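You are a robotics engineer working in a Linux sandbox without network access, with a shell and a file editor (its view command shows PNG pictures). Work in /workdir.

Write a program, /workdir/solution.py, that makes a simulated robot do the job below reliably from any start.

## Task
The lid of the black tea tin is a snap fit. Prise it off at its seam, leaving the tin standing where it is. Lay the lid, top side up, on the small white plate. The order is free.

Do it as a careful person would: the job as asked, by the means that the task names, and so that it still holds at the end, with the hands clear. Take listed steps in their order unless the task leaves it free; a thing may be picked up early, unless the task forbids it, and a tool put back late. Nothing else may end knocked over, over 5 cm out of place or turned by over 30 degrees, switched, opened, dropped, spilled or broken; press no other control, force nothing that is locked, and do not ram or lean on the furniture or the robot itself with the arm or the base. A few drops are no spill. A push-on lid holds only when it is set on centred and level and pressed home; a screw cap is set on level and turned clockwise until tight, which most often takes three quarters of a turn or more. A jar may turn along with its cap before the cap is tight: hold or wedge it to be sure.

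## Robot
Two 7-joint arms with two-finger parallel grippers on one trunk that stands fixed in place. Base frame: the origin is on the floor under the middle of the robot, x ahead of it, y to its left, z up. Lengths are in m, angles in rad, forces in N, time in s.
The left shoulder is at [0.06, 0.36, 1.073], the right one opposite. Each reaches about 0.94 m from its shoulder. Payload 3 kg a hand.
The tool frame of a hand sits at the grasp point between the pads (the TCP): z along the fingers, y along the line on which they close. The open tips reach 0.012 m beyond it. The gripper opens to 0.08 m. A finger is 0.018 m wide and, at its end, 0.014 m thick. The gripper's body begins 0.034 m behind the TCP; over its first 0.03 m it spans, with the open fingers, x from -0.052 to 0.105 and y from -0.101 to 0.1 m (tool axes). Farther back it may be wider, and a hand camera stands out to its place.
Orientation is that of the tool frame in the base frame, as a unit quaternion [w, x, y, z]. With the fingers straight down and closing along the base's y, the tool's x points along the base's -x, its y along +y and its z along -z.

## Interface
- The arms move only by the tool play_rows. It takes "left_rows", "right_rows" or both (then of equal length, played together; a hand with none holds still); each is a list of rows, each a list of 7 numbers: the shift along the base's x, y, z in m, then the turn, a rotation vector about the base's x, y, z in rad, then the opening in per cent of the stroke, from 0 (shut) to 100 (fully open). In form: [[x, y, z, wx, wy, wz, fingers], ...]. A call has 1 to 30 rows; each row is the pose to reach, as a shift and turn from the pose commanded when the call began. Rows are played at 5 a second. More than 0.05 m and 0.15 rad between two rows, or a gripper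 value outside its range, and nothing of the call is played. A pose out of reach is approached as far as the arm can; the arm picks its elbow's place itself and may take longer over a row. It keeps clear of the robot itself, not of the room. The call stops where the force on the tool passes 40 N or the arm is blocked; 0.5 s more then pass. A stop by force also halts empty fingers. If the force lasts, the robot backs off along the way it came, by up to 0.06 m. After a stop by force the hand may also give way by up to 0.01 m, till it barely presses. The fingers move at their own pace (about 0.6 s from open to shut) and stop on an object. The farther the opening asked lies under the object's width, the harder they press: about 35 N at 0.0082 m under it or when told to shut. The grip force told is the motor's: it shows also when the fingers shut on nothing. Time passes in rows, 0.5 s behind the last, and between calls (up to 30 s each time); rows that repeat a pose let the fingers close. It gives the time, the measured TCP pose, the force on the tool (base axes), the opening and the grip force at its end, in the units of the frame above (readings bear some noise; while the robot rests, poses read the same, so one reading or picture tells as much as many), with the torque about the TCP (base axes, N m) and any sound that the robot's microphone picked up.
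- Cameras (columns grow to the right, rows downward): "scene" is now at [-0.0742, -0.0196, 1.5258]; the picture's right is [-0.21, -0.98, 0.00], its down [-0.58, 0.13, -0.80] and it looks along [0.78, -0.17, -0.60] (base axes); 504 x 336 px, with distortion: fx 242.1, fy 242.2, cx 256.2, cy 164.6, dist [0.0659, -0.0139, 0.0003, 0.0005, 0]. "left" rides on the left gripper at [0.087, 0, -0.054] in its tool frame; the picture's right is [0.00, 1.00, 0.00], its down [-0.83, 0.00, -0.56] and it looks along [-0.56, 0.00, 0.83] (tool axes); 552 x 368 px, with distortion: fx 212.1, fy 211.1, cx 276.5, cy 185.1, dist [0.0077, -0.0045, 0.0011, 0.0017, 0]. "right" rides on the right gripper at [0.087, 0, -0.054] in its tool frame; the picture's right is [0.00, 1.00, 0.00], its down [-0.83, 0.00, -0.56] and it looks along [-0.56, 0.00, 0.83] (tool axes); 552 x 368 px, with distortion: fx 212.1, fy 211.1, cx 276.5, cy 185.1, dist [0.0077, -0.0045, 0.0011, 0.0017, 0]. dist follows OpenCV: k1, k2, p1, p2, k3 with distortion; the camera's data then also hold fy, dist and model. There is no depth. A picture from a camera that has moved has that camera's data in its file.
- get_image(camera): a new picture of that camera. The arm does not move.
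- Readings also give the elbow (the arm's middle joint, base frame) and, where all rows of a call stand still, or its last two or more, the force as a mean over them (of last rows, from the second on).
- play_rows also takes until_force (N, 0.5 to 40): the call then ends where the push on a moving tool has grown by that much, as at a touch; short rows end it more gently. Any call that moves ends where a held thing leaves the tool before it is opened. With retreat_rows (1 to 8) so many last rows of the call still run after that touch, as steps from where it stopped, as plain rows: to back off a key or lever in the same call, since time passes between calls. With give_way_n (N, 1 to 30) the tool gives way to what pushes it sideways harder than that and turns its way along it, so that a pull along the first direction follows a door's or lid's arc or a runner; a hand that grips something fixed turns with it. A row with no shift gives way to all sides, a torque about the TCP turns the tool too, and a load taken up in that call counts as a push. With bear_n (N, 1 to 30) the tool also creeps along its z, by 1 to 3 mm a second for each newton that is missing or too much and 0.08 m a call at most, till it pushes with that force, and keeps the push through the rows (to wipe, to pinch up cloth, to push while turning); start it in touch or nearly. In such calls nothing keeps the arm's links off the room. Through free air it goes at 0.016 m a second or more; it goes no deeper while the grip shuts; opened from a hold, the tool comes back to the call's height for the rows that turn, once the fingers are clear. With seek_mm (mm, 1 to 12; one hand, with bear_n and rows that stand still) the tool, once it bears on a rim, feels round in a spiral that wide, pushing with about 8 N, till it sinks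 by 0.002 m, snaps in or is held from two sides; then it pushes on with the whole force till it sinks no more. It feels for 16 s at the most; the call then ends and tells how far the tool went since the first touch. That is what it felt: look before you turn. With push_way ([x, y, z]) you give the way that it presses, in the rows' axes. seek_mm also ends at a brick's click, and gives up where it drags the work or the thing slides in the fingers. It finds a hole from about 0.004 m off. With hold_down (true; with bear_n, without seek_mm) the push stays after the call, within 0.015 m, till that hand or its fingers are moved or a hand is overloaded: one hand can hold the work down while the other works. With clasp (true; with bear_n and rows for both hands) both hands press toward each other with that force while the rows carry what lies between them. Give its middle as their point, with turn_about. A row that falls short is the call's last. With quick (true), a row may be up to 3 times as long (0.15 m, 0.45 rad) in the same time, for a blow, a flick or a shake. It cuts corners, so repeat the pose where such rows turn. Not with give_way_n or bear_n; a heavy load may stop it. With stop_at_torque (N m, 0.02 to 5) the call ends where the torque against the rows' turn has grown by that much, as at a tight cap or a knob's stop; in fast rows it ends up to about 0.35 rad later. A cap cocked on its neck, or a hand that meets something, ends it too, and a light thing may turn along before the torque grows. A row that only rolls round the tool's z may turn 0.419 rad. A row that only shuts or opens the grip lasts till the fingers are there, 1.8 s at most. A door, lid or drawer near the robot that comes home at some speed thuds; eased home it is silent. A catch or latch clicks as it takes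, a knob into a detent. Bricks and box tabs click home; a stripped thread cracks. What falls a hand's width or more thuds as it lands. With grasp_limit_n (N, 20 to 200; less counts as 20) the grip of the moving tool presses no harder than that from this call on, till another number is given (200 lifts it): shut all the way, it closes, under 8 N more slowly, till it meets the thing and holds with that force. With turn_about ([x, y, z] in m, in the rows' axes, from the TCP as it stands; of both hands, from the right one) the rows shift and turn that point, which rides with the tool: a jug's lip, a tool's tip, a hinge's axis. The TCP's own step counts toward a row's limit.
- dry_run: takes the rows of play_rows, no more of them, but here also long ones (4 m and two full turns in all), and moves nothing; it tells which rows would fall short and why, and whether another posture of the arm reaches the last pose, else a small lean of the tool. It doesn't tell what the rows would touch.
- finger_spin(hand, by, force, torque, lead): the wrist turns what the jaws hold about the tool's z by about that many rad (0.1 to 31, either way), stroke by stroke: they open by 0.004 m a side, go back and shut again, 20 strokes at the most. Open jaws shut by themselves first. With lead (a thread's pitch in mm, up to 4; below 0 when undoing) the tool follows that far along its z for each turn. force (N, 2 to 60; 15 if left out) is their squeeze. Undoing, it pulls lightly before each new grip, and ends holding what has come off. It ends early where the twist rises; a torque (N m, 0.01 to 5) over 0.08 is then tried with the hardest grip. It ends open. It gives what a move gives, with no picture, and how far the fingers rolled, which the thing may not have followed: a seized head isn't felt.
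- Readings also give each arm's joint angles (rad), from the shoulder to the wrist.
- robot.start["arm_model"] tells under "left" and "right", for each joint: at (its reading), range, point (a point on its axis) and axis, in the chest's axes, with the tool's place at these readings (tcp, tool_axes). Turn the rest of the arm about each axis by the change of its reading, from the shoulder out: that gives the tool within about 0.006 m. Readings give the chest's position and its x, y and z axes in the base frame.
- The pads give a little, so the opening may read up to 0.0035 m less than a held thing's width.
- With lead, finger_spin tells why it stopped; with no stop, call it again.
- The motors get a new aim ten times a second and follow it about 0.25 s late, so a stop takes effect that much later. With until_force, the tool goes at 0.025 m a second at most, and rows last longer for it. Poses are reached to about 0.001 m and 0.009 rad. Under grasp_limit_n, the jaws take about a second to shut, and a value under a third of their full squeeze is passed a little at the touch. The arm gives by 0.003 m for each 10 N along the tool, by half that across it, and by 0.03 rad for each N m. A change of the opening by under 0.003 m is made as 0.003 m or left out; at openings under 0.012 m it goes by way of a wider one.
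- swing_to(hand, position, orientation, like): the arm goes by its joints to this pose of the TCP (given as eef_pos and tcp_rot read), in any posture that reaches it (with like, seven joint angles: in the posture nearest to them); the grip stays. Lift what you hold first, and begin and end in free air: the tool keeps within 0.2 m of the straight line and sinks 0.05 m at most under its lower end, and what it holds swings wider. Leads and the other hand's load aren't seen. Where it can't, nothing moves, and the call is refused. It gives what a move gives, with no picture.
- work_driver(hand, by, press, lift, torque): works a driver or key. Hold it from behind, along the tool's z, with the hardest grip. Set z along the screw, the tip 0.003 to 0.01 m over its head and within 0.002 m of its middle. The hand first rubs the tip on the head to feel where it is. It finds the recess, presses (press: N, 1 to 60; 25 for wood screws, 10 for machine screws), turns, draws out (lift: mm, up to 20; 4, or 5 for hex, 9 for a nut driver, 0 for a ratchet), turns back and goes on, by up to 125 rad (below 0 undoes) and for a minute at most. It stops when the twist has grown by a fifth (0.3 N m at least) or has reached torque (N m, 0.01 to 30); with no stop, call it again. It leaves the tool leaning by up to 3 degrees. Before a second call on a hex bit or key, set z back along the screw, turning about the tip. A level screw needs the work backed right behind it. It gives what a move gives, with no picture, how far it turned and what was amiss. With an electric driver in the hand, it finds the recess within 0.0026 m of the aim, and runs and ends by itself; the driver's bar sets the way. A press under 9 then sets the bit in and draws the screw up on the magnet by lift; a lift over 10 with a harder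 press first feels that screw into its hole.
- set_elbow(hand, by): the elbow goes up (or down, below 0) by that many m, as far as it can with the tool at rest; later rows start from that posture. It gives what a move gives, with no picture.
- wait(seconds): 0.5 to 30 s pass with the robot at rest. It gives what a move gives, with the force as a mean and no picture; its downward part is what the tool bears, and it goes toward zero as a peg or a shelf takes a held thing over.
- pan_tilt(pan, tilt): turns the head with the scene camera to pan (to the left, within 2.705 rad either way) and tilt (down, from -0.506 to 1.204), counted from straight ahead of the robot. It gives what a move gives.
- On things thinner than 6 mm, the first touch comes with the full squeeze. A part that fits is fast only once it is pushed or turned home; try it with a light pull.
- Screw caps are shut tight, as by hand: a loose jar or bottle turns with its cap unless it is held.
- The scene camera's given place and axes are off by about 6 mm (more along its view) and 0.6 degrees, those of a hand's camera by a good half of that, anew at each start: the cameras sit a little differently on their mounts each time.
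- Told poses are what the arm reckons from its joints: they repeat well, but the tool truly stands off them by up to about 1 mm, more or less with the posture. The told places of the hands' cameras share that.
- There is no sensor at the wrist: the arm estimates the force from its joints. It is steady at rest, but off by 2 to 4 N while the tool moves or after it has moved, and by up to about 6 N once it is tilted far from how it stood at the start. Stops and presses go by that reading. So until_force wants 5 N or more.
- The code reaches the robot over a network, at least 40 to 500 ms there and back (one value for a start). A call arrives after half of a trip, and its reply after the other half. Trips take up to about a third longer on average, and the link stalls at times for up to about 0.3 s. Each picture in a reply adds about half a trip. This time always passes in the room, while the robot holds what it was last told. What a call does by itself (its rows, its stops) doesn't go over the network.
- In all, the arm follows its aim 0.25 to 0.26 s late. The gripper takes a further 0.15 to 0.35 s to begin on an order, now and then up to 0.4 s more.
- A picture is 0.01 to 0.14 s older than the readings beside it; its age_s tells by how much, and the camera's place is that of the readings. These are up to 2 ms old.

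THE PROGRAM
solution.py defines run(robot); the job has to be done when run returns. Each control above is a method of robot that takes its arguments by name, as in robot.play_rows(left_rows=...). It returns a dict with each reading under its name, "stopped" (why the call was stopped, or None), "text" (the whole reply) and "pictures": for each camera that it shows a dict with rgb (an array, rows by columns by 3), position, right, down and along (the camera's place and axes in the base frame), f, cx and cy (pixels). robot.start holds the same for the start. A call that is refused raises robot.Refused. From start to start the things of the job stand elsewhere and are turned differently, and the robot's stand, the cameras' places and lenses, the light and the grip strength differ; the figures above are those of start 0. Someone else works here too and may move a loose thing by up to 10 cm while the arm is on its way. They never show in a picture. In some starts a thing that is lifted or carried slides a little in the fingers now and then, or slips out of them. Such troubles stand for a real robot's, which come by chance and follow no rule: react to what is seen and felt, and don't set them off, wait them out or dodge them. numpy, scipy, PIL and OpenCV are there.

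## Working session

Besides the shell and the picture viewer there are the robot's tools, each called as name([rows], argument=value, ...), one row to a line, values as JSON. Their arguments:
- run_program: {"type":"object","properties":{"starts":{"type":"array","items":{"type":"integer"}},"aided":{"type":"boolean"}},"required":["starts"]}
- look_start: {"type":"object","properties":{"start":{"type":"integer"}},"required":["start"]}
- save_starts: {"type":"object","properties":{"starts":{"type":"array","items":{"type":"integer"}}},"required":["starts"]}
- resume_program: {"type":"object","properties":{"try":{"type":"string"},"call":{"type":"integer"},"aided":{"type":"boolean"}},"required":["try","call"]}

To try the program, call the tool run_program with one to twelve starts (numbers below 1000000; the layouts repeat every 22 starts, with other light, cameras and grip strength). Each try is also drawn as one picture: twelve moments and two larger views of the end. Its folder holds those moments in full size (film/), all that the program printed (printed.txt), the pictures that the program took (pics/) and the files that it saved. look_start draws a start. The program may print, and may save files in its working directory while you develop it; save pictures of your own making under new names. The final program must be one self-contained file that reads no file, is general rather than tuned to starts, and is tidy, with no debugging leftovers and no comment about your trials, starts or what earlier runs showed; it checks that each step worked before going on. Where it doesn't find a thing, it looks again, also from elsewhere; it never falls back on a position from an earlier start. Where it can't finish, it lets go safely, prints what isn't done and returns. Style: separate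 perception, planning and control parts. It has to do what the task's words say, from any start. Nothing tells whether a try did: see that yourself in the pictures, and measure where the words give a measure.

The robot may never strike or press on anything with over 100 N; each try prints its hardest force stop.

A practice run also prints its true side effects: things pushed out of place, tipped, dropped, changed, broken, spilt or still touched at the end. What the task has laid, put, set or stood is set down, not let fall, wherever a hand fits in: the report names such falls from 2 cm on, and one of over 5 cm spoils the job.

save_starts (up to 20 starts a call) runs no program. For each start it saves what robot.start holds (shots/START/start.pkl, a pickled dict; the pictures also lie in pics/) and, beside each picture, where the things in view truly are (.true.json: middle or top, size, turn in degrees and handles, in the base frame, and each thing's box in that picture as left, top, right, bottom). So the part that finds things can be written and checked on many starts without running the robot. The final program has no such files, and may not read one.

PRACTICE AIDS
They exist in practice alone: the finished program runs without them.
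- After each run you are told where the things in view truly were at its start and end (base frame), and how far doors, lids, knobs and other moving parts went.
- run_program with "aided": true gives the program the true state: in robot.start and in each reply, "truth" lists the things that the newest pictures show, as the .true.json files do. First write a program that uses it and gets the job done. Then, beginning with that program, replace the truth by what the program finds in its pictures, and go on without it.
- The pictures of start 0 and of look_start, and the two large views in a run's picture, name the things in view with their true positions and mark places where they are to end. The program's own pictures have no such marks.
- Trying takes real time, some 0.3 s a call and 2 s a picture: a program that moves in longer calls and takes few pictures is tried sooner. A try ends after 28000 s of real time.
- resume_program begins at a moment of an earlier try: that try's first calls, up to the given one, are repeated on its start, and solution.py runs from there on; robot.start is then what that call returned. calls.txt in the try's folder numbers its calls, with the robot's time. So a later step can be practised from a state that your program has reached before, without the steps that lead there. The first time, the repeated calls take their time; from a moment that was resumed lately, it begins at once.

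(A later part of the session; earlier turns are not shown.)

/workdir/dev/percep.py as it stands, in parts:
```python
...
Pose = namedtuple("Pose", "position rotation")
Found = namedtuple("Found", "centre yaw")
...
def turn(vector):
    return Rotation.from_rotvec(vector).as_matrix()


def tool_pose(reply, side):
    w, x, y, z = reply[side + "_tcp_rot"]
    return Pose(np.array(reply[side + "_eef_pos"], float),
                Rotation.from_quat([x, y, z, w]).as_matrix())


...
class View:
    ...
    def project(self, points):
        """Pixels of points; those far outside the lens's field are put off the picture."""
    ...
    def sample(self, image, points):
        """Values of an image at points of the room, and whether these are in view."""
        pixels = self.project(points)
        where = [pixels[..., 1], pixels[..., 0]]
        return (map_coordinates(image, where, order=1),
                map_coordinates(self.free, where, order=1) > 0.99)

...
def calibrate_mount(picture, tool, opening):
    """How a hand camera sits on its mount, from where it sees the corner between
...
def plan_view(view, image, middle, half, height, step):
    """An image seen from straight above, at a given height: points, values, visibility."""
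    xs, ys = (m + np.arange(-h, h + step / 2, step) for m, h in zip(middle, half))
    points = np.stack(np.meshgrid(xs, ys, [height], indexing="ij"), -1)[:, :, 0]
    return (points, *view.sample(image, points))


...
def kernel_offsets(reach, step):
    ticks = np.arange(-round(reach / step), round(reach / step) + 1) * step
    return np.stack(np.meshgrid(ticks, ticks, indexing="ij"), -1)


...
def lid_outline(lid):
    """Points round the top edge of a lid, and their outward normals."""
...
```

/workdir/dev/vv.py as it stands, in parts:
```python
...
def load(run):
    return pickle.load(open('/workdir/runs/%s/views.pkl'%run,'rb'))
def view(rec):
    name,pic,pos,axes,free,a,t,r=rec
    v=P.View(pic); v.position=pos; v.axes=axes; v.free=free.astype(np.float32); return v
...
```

```bash
cd /workdir; cat > dev/vz.py <<'EOF'
import sys,pickle,numpy as np,cv2
sys.path.insert(0,'/workdir/dev')
import percep as P, vv
def zoom(rec,box=(170,130,385,330),s=4,gamma=.6):
    name,pic,pos,axes,free,a,t,r=rec
    v=vv.view(rec); x0,y0,x1,y1=box
    im=(255*(pic['rgb'][y0:y1,x0:x1,::-1]/255.)**gamma).astype(np.uint8)
    im=cv2.resize(im,None,fx=s,fy=s,interpolation=cv2.INTER_CUBIC)
    def pts(p,c):
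        for u in v.project(p): cv2.circle(im,(int((u[0]-x0+.5)*s),int((u[1]-y0+.5)*s)),1,c,-1)
    if t: pts(P.lid_outline(P.Found(np.array([*t['centre'][:2],t['foot_top_z'][1]]),np.radians(t['yaw'])))[0][::2],(0,255,0))
    if r: pts(P.lid_outline(P.Found(*r))[0][1::2],(0,0,255))
    # tool from told camera
    A=np.array([pic[k] for k in('right','down','along')]).T
    M=np.array([[0,1,0],[-.83,0,-.56],[-.56,0,.83]]).T
    return im
if __name__=='__main__':
    ims=[]
    for spec in sys.argv[1:]:
        run,idx=spec.split(':'); V=vv.load(run)
        for i in idx.split(','):
            im=zoom(V[int(i)]); cv2.putText(im,'%s v%s'%(run,i),(5,18),0,.6,(0,255,255),2); ims.append(im)
    if len(ims)%2 and len(ims)>1: ims.append(ims[0]*0)
    cv2.imwrite('/workdir/pics/vv.png',np.vstack([np.hstack(ims[i:i+2]) for i in range(0,len(ims),2)]))
EOF
python3 dev/vz.py 031_start5:13 031_start9:13 031_start11:13 031_start13:13; for s in 3 7 8 10 12 13 14; do echo == $s; grep -E -B1 "jaws 0|stage .* pitch [1-9]" runs/031_start$s/log.txt | grep -v "^--" | head -9 | tail -6| cut -c1-120; done
```

```text
== 3
  #37 v10 find lid camz 1.28: err -2.9 -0.9 yaw 1.1
#37 stage left heading 20 pitch 46 0.006 t68
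  #44 v13 find lid camz 1.12: err 0.7 1.1 yaw 0.3
  #47 jaws 0 left o76.9 g25 z1.0202 ez-0.1 ey0.9 Fz-2.0 lid(738 -20 989-1008 y19 t1)
  #48 jaws 100 left o79.9 g0 z1.0202 ez-0.1 ey0.9 Fz-2.0 lid(738 -20 989-1007 y19 t0)
  #50 jaws 0 left o76.9 g25 z1.0195 ez1.7 ey0.5 Fz1.8 lid(738 -19 989-1008 y19 t0)
== 7
#36 stage right heading -19 pitch 80 0.006 t62
  #45 t77 play_rows ['heard: snap'] lid(734 -331 988-1006 y153 t0)
  #45 jaws 0 right o0.0 g14 z1.0195 ez0.6 ey-0.1 Fz2.0 lid(734 -331 988-1006 y153 t0)
  #46 jaws 100 right o79.6 g0 z1.0192 ez0.3 ey-0.5 Fz2.8 lid(731 -339 988-1006 y153 t0)
  #48 jaws 0 right o0.0 g21 z1.0235 ez7.1 ey0.1 Fz12.2 lid(745 -305 980-1026 y153 t19)
  #64 v20 find lid camz 1.06: err -1.3 2.2 yaw -0.7
== 8
#36 stage left heading -33 pitch 38 0.006 t64
  #43 v13 find lid camz 1.13: err 0.2 -2.4 yaw 1.0
  #46 jaws 0 left o0.0 g19 z1.0216 ez1.8 ey0.9 Fz4.3 lid(836 -145 988-1010 y-125 t2)
  #47 jaws 100 left o80.0 g0 z1.0216 ez1.8 ey0.8 Fz4.2 lid(836 -145 989-1007 y-125 t0)
  #49 jaws 0 left o0.0 g17 z1.0214 ez4.1 ey0.2 Fz5.9 lid(836 -145 988-1011 y-125 t3)
  #59 v17 find lid camz 1.28: err -3.2 -3.0 yaw -0.8
== 10
  #36 v10 find lid camz 1.27: err -2.9 -1.8 yaw -0.5
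#36 stage left heading -37 pitch 63 0.006 t68
  #43 v13 find lid camz 1.12: err 1.0 0.4 yaw 0.2
  #46 jaws 0 left o76.6 g43 z1.0202 ez-0.0 ey0.3 Fz-0.6 lid(833 -31 989-1009 y54 t1)
  #47 jaws 100 left o80.0 g0 z1.0202 ez-0.0 ey0.3 Fz-0.7 lid(832 -32 989-1007 y54 t0)
  #49 jaws 0 left o76.6 g43 z1.0187 ez1.0 ey0.7 Fz2.1 lid(833 -31 989-1007 y54 t0)
== 12
#36 stage left heading -52 pitch 46 0.01 t77
  #49 t107 play_rows ['heard: snap'] lid(652 -95 983-1023 y37 t16)
  #49 jaws 0 left o0.0 g23 z1.0353 ez15.0 ey-4.7 Fz25.4 lid(652 -95 983-1023 y37 t16)
  #50 jaws 100 left o79.8 g0 z1.0351 ez14.8 ey-4.9 Fz-1.8 lid(677 -77 988-1006 y36 t0)
  #52 jaws 0 left o0.0 g15 z1.0204 ez2.6 ey-0.4 Fz3.4 lid(650 -97 988-1006 y41 t0)
  #70 v20 find lid camz 1.06: err -1.4 -1.0 yaw -0.8
== 13
  #35 v10 find lid camz 1.27: err -3.2 -1.3 yaw 0.3
#35 stage right heading -18 pitch 55 0.006 t66
  #41 v13 find lid camz 1.12: err -0.9 0.5 yaw 0.7
  #44 jaws 0 right o76.7 g32 z1.0206 ez0.2 ey0.5 Fz-0.2 lid(838 -182 989-1007 y73 t0)
  #45 jaws 100 right o79.9 g0 z1.0206 ez0.2 ey0.5 Fz-0.3 lid(838 -182 989-1007 y73 t0)
  #47 jaws 0 right o76.7 g32 z1.0192 ez1.3 ey0.5 Fz1.9 lid(837 -182 989-1007 y73 t0)
== 14
  #36 v10 find lid camz 1.28: err -4.8 -1.7 yaw 0.1
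#36 stage left heading -42 pitch 63 0.006 t58
  #47 v13 find lid camz 1.12: err 0.7 -1.9 yaw 0.4
  #51 jaws 0 left o76.5 g44 z1.0204 ez0.2 ey-0.1 Fz1.6 lid(784 -73 989-1007 y-132 t0)
  #52 jaws 100 left o80.0 g0 z1.0204 ez0.2 ey-0.1 Fz1.4 lid(784 -73 989-1007 y-132 t0)
  #54 jaws 0 left o76.6 g45 z1.0189 ez1.2 ey-0.1 Fz4.0 lid(783 -73 989-1007 y-132 t0)
```

View /workdir/pics/vv.png

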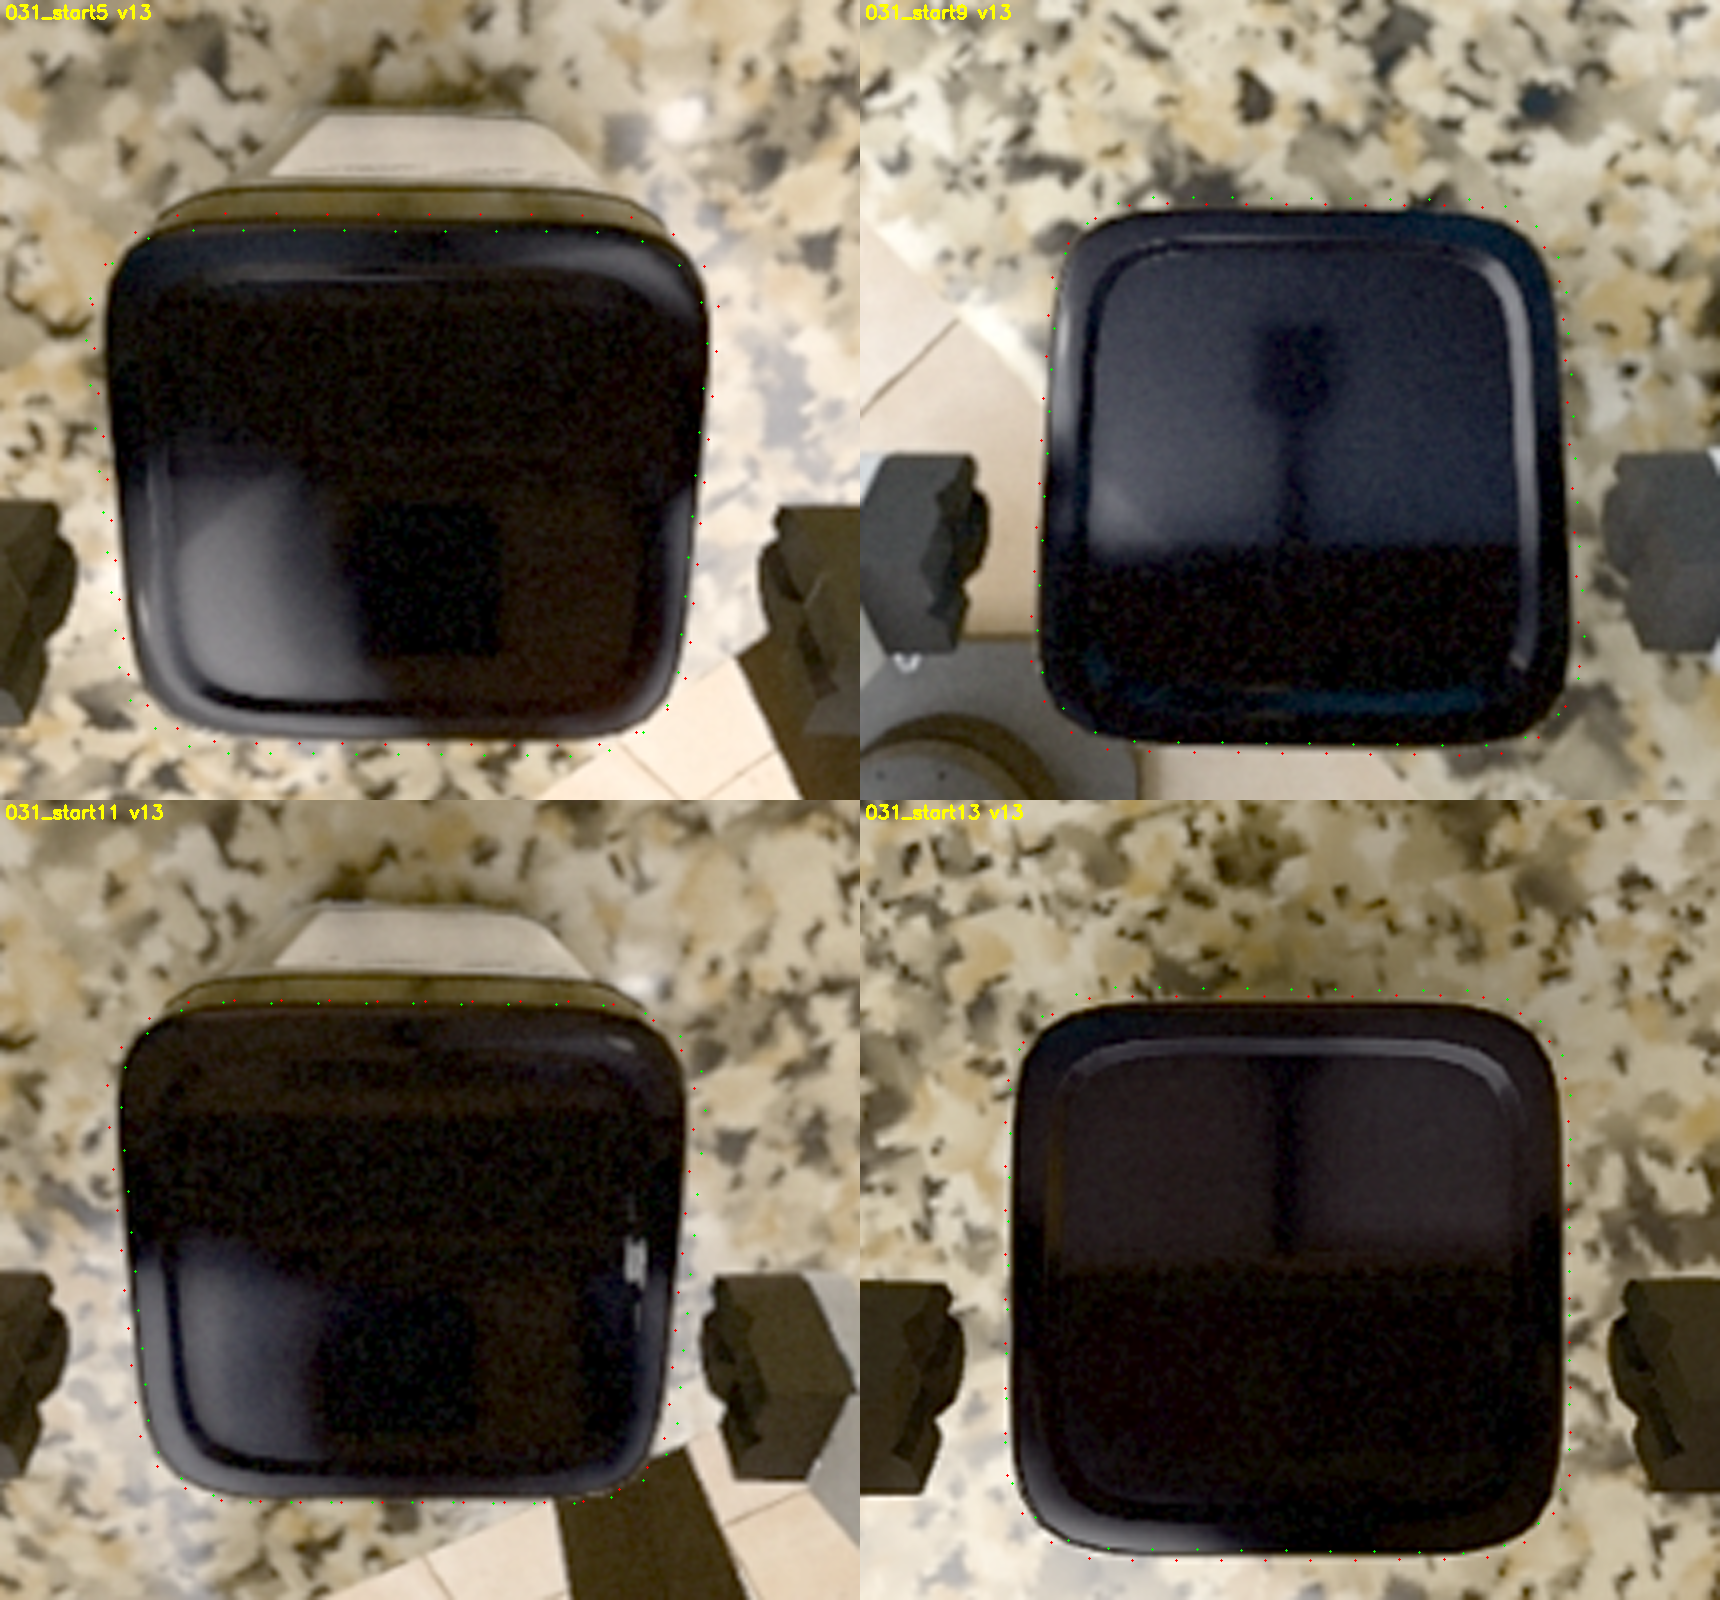

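```bash
cd /workdir; cat > dev/t1.py <<'EOF'
import sys,pickle,numpy as np,cv2
sys.path.insert(0,'/workdir/dev')
import percep as P, vv, kin
from scipy.spatial.transform import Rotation as Ro
s0=kin.load(0); pic=s0['pictures']['left']; T=P.tool_pose(s0,'left')
A=np.array([pic[k] for k in('right','down','along')]).T
M=T.rotation.T@A; c=T.rotation.T@(np.array(pic['position'])-T.position)
def tool(pic):
    A=np.array([pic[k] for k in('right','down','along')]).T
    R=A@M.T; return P.Pose(np.array(pic['position'])-R@c,R)
if __name__=='__main__':
  ims=[]
  for s,i in ((5,13),(9,13),(11,13),(13,13),(7,13),(8,13),(12,13),(10,13),(3,13),(14,13)):
    rec=vv.load('031_start%d'%s)[i]; name,pic,pos,axes,free,a,t,r=rec
    T=tool(pic); v=vv.view(rec)
    if r is None: print(s,'none'); continue
    A=np.array([pic[k] for k in('right','down','along')]).T
    print(s,'lid in tool y est %.2f true %.2f'%(T.rotation[:,1]@(r[0]-T.position)*1000,T.rotation[:,1]@(np.array([*t['centre'][:2],1.007])-T.position)*1000),'roll %.2f'%np.degrees(T.rotation[2,1]),'mount',np.round(A.T@(pos-pic['position'])*1000,1),np.round(np.degrees(Ro.from_matrix(A.T@axes).as_rotvec()),2))
    if len(ims)<6:
      row=[]
      for sign in(-1,1):
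        corner=(P.PAD_CORNER+[0,.04,0])*[1,sign,1]
        pts=[corner,[.00875,sign*.04,.0122],[-.00875,sign*.04,.0122],[.00875,sign*.04,-.004]]
        px=v.project(T.position+np.array(pts)@T.rotation.T)
        x0=int(px[1][0])-45;y0=int(px[1][1])-20
        im=(255*(pic['rgb'][y0:y0+80,x0:x0+80,::-1]/255.)**.6).astype(np.uint8); im=cv2.resize(im,None,fx=5,fy=5,interpolation=cv2.INTER_CUBIC)
        for u in px: cv2.circle(im,(int((u[0]-x0+.5)*5),int((u[1]-y0+.5)*5)),2,(0,0,255),-1)
        cv2.putText(im,str(s),(5,18),0,.6,(0,255,255),2); row.append(im)
      ims.append(np.hstack(row))
  cv2.imwrite('pics/vv.png',np.vstack([np.hstack(ims[i:i+2]) for i in range(0,6,2)]))
EOF
python3 dev/t1.py
```

```text
5 lid in tool y est -0.75 true -1.83 roll -0.22 mount [ 2.2 -1.2  5.3] [ 0.03 -0.02 -0.12]
9 lid in tool y est 1.04 true 1.85 roll -0.10 mount [-1.3  1.8 -4.8] [-0.03  0.02  0.09]
11 lid in tool y est 0.70 true 2.21 roll 0.15 mount [ 4.3 -0.3 -2.3] [-0.01  0.06  0.01]
13 lid in tool y est -0.38 true -0.17 roll 0.08 mount [-0.2  0.2  0.4] [-0.    0.05  0.13]
7 lid in tool y est 0.84 true 2.49 roll 0.25 mount [-2.1  1.6  0.1] [-0.01 -0.01  0.05]
8 lid in tool y est -1.15 true -3.08 roll 0.06 mount [-2.6 -0.4  1.8] [0.01 0.03 0.15]
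12 lid in tool y est 0.90 true 2.46 roll 0.08 mount [0.5 1.1 3. ] [ 0.   -0.05 -0.13]
10 lid in tool y est 0.06 true 1.00 roll 0.02 mount [1.4 0.4 0.4] [-0.    0.01 -0.01]
3 lid in tool y est 0.31 true 1.10 roll -0.17 mount [2.3 2.  3.5] [-0.    0.03 -0.02]
14 lid in tool y est -0.37 true -1.32 roll -0.03 mount [-2.2 -1.6  0.5] [ 0.02 -0.04 -0.02]
```

View /workdir/pics/vv.png

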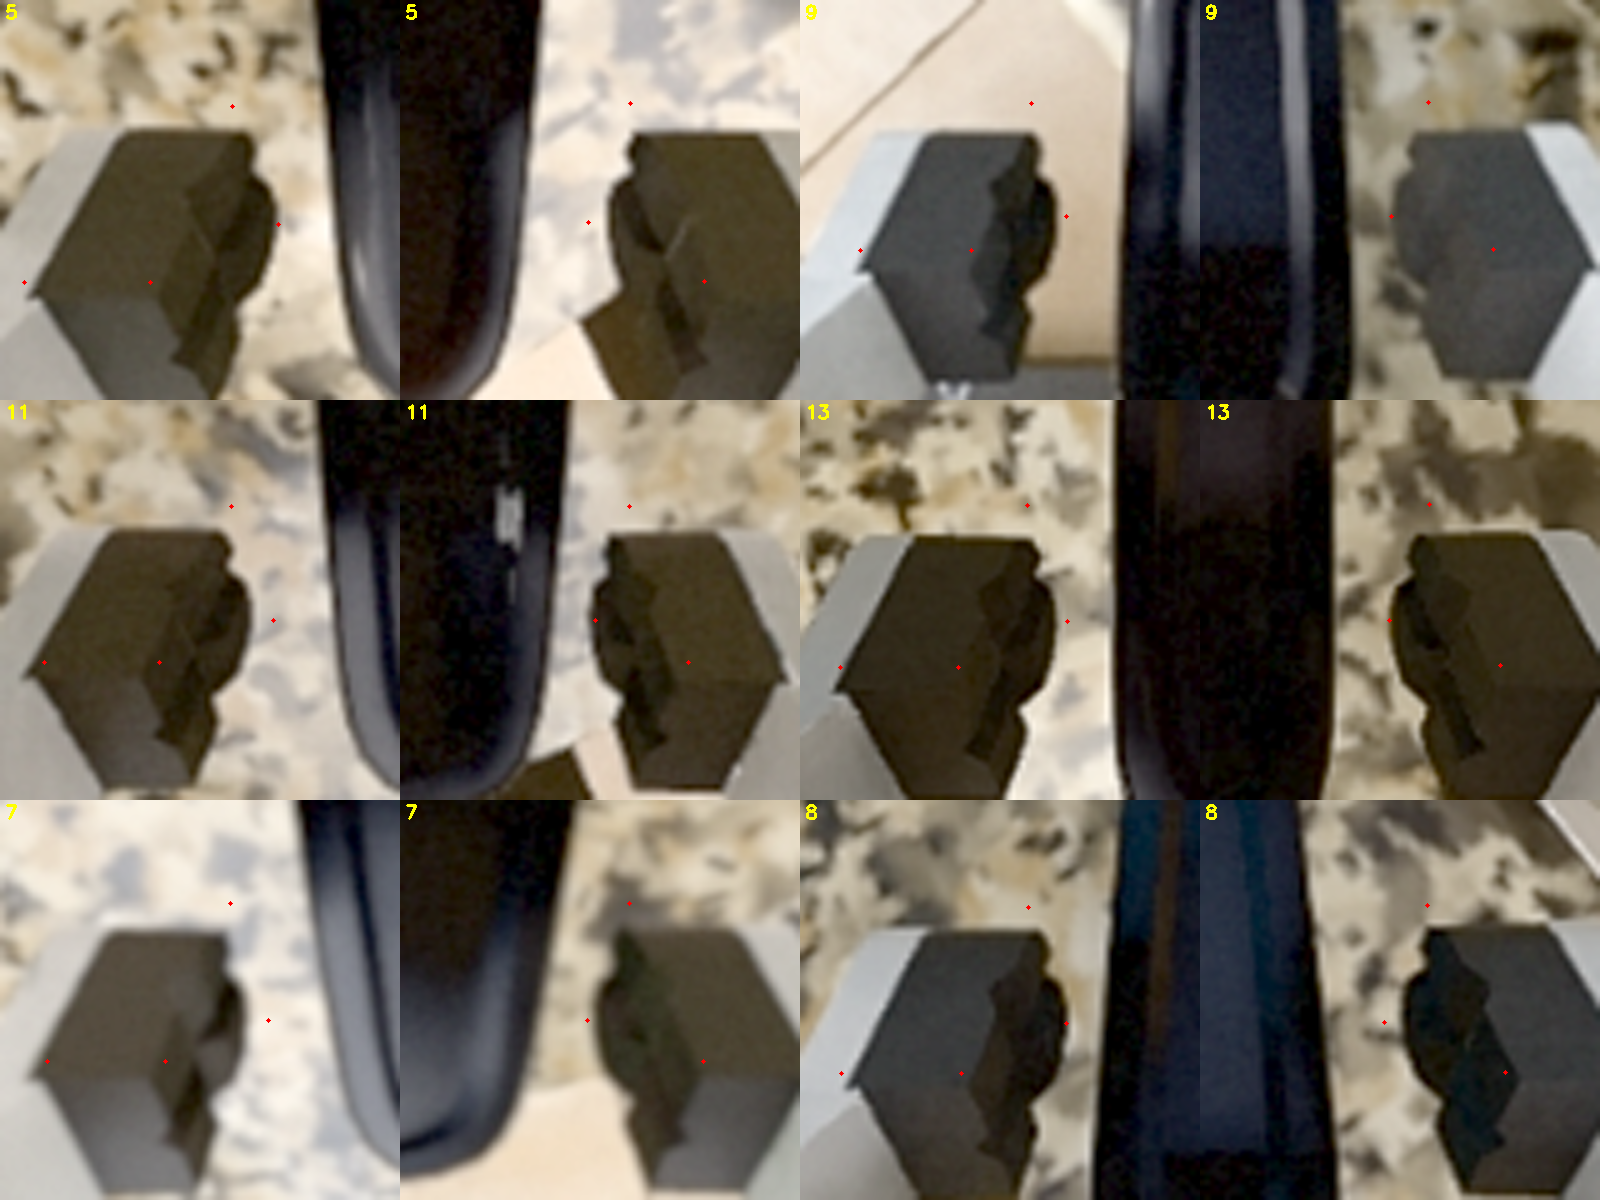

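```bash
cd /workdir; python3 - <<'EOF'
s=open('dev/t1.py').read()
s=s.replace("""    T=tool(pic); v=vv.view(rec)
""","""    st=kin.load(s); side=[k for k in ('left','right') if abs(st['pictures'][k]['f']-pic['f'])<1e-6 and abs(st['pictures'][k]['cx']-pic['cx'])<1e-6]
    import re
    side=[m for m in re.findall(r'stage (\\w+) heading \\S+ pitch [1-9]',open('runs/031_start%d/log.txt'%s).read())][0]
    p0=st['pictures'][side]; T0=P.tool_pose(st,side); A0=np.array([p0[k] for k in('right','down','along')]).T
    M=T0.rotation.T@A0; c=T0.rotation.T@(np.array(p0['position'])-T0.position)
    T=tool(pic); v=vv.view(rec); print(side,np.round(c*1000,1),'recal',np.round(P.calibrate_mount(pic,T,.08)*1000,1),end=' ')
""")
open('dev/t1.py','w').write(s)
EOF
python3 dev/t1.py
```

```text
left [ 86.6  -0.8 -53.3] recal [ 2.2 -1.2  5.4  0.5 -0.1 -1.3] 5 lid in tool y est -1.61 true -2.69 roll -0.12 mount [ 2.2 -1.2  5.3] [ 0.03 -0.02 -0.12]
left [ 87.4   0.4 -53.3] recal [-1.3  1.7 -5.2 -0.6  0.3  1.5] 9 lid in tool y est 1.47 true 2.28 roll -0.06 mount [-1.3  1.8 -4.8] [-0.03  0.02  0.09]
left [ 86.9   1.1 -53.5] recal [ 4.2 -0.2 -2.2 -0.1  1.   0.2] 11 lid in tool y est 1.91 true 3.43 roll 0.10 mount [ 4.3 -0.3 -2.3] [-0.01  0.06  0.01]
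right [ 87.4   0.3 -53.3] recal [-0.1  0.2  0.3 -0.   1.3  2.9] 13 lid in tool y est 0.01 true 0.21 roll 0.09 mount [-0.2  0.2  0.4] [-0.    0.05  0.13]
right [ 86.4   1.  -53. ] recal [-2.1  1.7  0.2 -0.2 -0.1  0.9] 7 lid in tool y est 1.77 true 3.41 roll 0.34 mount [-2.1  1.6  0.1] [-0.01 -0.01  0.05]
left [ 86.5  -0.7 -53.5] recal [-2.6 -0.5  1.7  0.2  0.5  2.6] 8 lid in tool y est -1.75 true -3.67 roll 0.07 mount [-2.6 -0.4  1.8] [0.01 0.03 0.15]
left [ 86.5   0.7 -53.4] recal [ 0.5  1.1  2.9  0.  -0.8 -2.2] 12 lid in tool y est 1.66 true 3.22 roll 0.09 mount [0.5 1.1 3. ] [ 0.   -0.05 -0.13]
left [ 86.8   0.8 -53.7] recal [ 1.5  0.4  0.2 -0.   0.3 -0.2] 10 lid in tool y est 1.01 true 1.95 roll 0.01 mount [1.4 0.4 0.4] [-0.    0.01 -0.01]
left [ 86.4   0.7 -53.3] recal [ 2.3  1.9  3.3 -0.1  0.4 -0.3] 3 lid in tool y est 1.24 true 2.02 roll -0.24 mount [2.3 2.  3.5] [-0.    0.03 -0.02]
left [ 86.2  -0.5 -53.3] recal [-2.2 -1.5  0.4  0.3 -0.7 -0.4] 14 lid in tool y est -0.82 true -1.77 roll -0.02 mount [-2.2 -1.6  0.5] [ 0.02 -0.04 -0.02]
```

View /workdir/pics/vv.png

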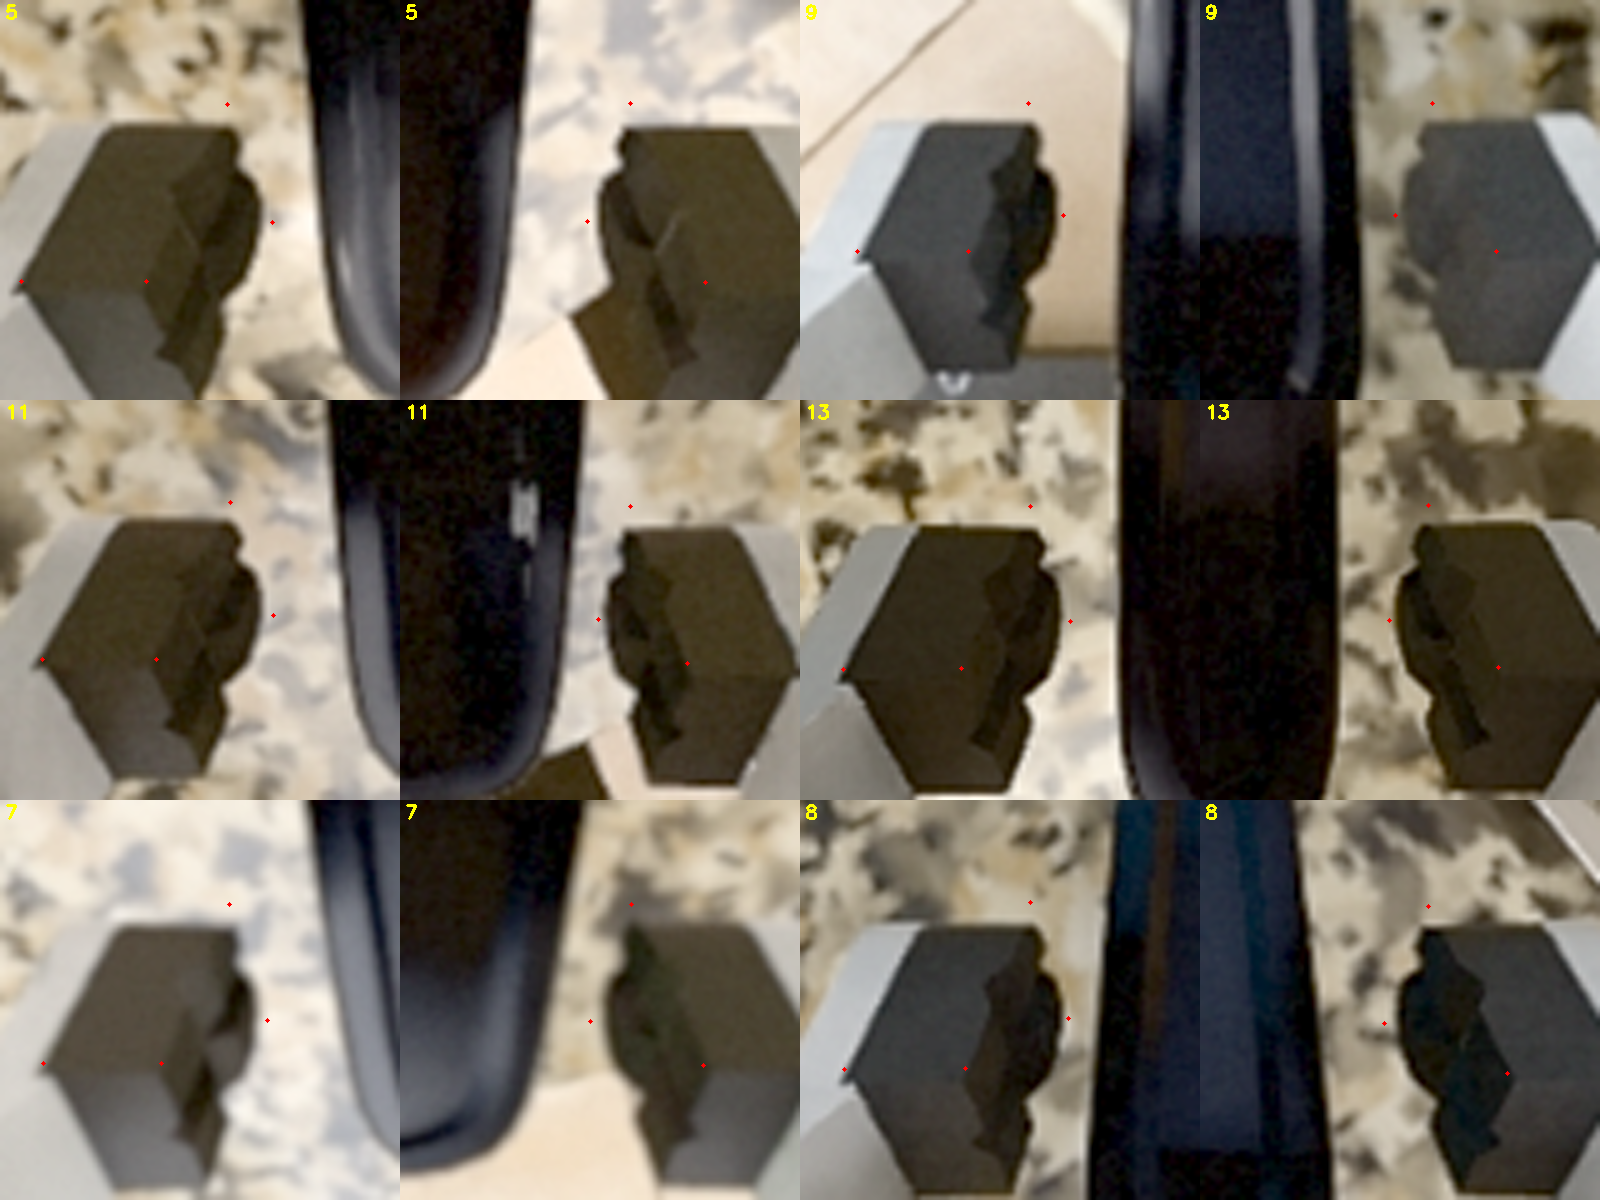

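```bash
cd /workdir; cat > dev/ds.py <<'EOF'
"""dataset of logged views, deduplicated"""
import sys,pickle,glob,os,numpy as np
sys.path.insert(0,'/workdir/dev')
def build(pattern,out):
    D=[]
    for f in sorted(sum([glob.glob('/workdir/runs/%s/views.pkl'%p) for p in pattern],[])):
        run=f.split('/')[-2]; seen={}
        for i,rec in enumerate(pickle.load(open(f,'rb'))):
            name,pic,pos,axes,free,a,t,r=rec[:8]
            if not t: continue
            key=(name,tuple(np.round(pos/.02)),tuple(np.round(axes[:,2]/.1)),tuple(np.round(np.array(t['centre'])/.01)),round(a[0],3) if name=='lid' else 0)
            seen[key]=seen.get(key,0)+1
            if seen[key]<=1: D.append((run,i,rec))
    pickle.dump(D,open(out,'wb')); print(len(D),sum(d[2][0]=='lid' for d in D))
if __name__=='__main__': build(sys.argv[1:],'/workdir/dev/ds.pkl')
EOF
python3 dev/ds.py '028*' '029*' '030*' '031*'; nproc; cat > dev/t2.py <<'EOF'
import sys,pickle,numpy as np,cv2
sys.path.insert(0,'/workdir/dev')
import percep as P, vv
D=pickle.load(open('dev/ds.pkl','rb'))
tiles=[]
for run,i,rec in D:
    name,pic,pos,axes,free,a,t,r=rec[:8]
    if name!='lid' or t['tilt']>3: continue
    c=np.array([*t['centre'][:2],t['foot_top_z'][1]])
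    if abs(a[0]-c[2])>.01: continue
    v=vv.view(rec); pts,_=P.lid_outline(P.Found(c,np.radians(t['yaw'])))
    vis=v.sample(v.rgb[...,0],pts)[1].mean()
    if vis<.7: continue
    if r is None or np.linalg.norm(r[0]-c)>.05:
        u=v.project(pts); m=u.mean(0); h=max(np.ptp(u,axis=0).max()*.9,20)
        M=np.array([[100/h,0,100-m[0]*100/h],[0,100/h,100-m[1]*100/h]])
        im=cv2.warpAffine(np.ascontiguousarray(pic['rgb'][...,::-1]),M,(200,200),flags=cv2.INTER_CUBIC)
        cv2.putText(im,'%s v%d'%(run[:3]+run[9:],i),(3,12),0,.45,(0,0,255),1); tiles.append(im)
print(len(tiles))
while len(tiles)%8: tiles.append(tiles[0]*0)
cv2.imwrite('pics/vv.png',np.vstack([np.hstack(tiles[i:i+8]) for i in range(0,min(len(tiles),56),8)]))
EOF
python3 dev/t2.py
```

```text
429 381
2
13
```

View /workdir/pics/vv.png

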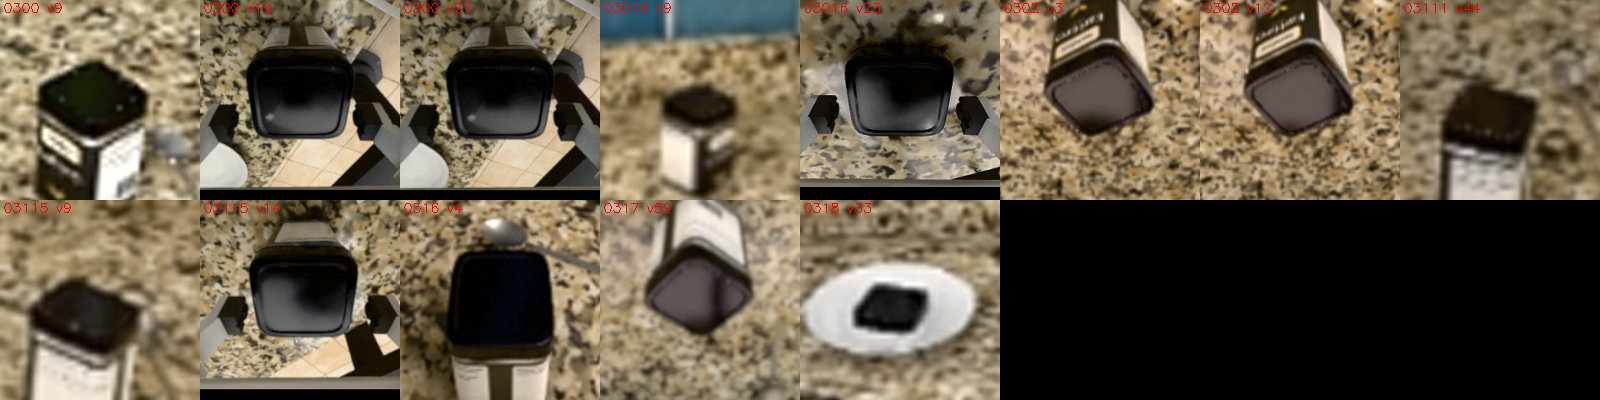

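```bash
cd /workdir; grep -v "find side" runs/031_start6/log.txt | head -12 | cut -c1-150; cat > dev/t3.py <<'EOF'
import sys,pickle,numpy as np,cv2
sys.path.insert(0,'/workdir/dev')
import percep as P, vv
from scipy.ndimage import gaussian_filter
D=pickle.load(open('dev/ds.pkl','rb'))
I=[];O=[];B=[];refs=[]
off=P.kernel_offsets(.07,.004).reshape(-1,2)
dist=np.linalg.norm((np.abs(off)-(P.LID_HALF-P.LID_CORNER)).clip(0),axis=1)-P.LID_CORNER
for run,i,rec in D:
    name,pic,pos,axes,free,a,t,r=rec[:8]
    if name!='lid' or t['tilt']>3 or r is None: continue
    c=np.array([*t['centre'][:2],t['foot_top_z'][1]])
    if abs(a[0]-c[2])>.01 or np.linalg.norm(r[0]-c)>.04: continue
    v=vv.view(rec); c,yaw=r
    img=gaussian_filter(v.rgb,(.7,.7,0))
    cp,_,vis=P.plan_view(v,img[...,0],[.88,-.05],(.22,.4),P.COUNTER,.01)
    ref=np.array([np.median(v.sample(img[...,k],cp)[0][vis]) for k in range(3)]); refs.append(ref)
    pts=c+np.c_[off,0*dist]@P.turn(yaw*P.UP).T
    col=np.stack([v.sample(img[...,k],pts)[0] for k in range(3)],1)/ref; vis=v.sample(img[...,0],pts)[1]
    I.append(col[vis&(dist<-.004)].mean(0)); 
    away=((pts-v.position)*(pts-c))[:,:2].sum(1)>0
    O.append(col[vis&(dist>.004)&away].mean(0))
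    wp=P.plan_view(v,img[...,0],[1.2,.3],(.03,.2),1.0,.01)
I=np.array(I);O=np.array(O);refs=np.array(refs)
np.set_printoptions(precision=2,suppress=True)
print('ref',np.percentile(refs,[0,10,50,90,100],axis=0).T, np.percentile(refs[:,2]/refs[:,0],[0,10,50,90,100]))
print('in',np.percentile(I,[0,50,90,97,100],axis=0).T); print('out',np.nanpercentile(O,[0,3,10,50,100],axis=0).T)
print(I[np.argsort(-I[:,1])[:8]])
for run,i,rec in D:
    if rec[0]=='lid' and (run,i) in (('030_start2',3),('031_start7',59),('031_start15',14),('030_start16',23),('030_start0',19),('030_start0',10),('030_start0',9)):
        name,pic,pos,axes,free,a,t,r=rec[:8]; v=vv.view(rec); img=gaussian_filter(v.rgb,(.7,.7,0))
        cp,_,vis=P.plan_view(v,img[...,0],[.88,-.05],(.22,.4),P.COUNTER,.01)
        ref=np.array([np.median(v.sample(img[...,k],cp)[0][vis]) for k in range(3)])
        c=np.array([*t['centre'][:2],t['foot_top_z'][1]]) if r is None else r[0]
        pts=c+np.c_[off,0*dist][dist<-.01]; col=np.stack([v.sample(img[...,k],pts)[0] for k in range(3)],1)/ref
        print(run,i,ref,'mean',col.mean(0),'top',col[np.argsort(-col[:,1])[:20]].mean(0))
EOF
python3 dev/t3.py
```

```text
  #5 v2 find lid camz 1.53: err 5.2 0.0 yaw -1.1
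  #8 v3 find lid camz 1.28: err -5.8 -0.5 yaw -0.1
#8 stage left heading -67 pitch 0  t15
  #11 v4 find lid camz 1.29: none
  #11 !! Trouble ('the lid is no longer where it was seen',)
  #16 v7 find lid camz 1.53: err 4.8 0.3 yaw -0.8
  #19 v8 find lid camz 1.28: err -5.7 -0.5 yaw 0.0
#19 stage left heading -67 pitch 0  t36
  #22 v9 find lid camz 1.29: none
  #22 !! Trouble ('the lid is no longer where it was seen',)
  #27 v12 find lid camz 1.53: err 4.3 0.4 yaw -0.9
  #30 v13 find lid camz 1.28: err -5.7 -0.5 yaw 0.1
ref [[103.51 123.53 143.99 162.61 184.02]
 [ 95.46 114.06 130.18 148.33 171.09]
 [ 70.29  88.47 100.19 115.92 133.95]] [0.57 0.65 0.71 0.76 0.86]
in [[0.   0.07 0.35 0.41 0.49]
 [0.02 0.11 0.35 0.39 0.47]
 [0.02 0.15 0.41 0.51 0.63]]
out [[0.73 0.85 0.88 0.98 1.53]
 [0.71 0.84 0.88 0.98 1.67]
 [0.61 0.81 0.86 0.98 2.08]]
[[0.49 0.47 0.46]
 [0.46 0.43 0.52]
 [0.45 0.43 0.39]
 [0.46 0.43 0.51]
 [0.44 0.43 0.52]
 [0.44 0.42 0.51]
 [0.44 0.42 0.51]
 [0.44 0.42 0.51]]
030_start0 9 [167.99 153.67 121.71] mean [0.34 0.72 1.1 ] top [0.45 0.8  1.19]
030_start0 10 [152.64 139.59 110.87] mean [0.31 0.64 0.99] top [0.34 0.71 1.09]
030_start0 19 [134.34 122.93  93.43] mean [0.29 0.32 0.43] top [0.72 0.78 1.03]
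030_start16 23 [119.08 105.73  80.47] mean [0.35 0.38 0.51] top [0.75 0.83 1.11]
030_start2 3 [158.42 135.43 101.14] mean [0.55 0.53 0.66] top [0.63 0.62 0.79]
031_start15 14 [137.65 123.42  94.15] mean [0.39 0.43 0.59] top [0.74 0.82 1.11]
031_start7 59 [150.76 139.24 113.14] mean [0.48 0.45 0.56] top [0.64 0.62 0.76]
```

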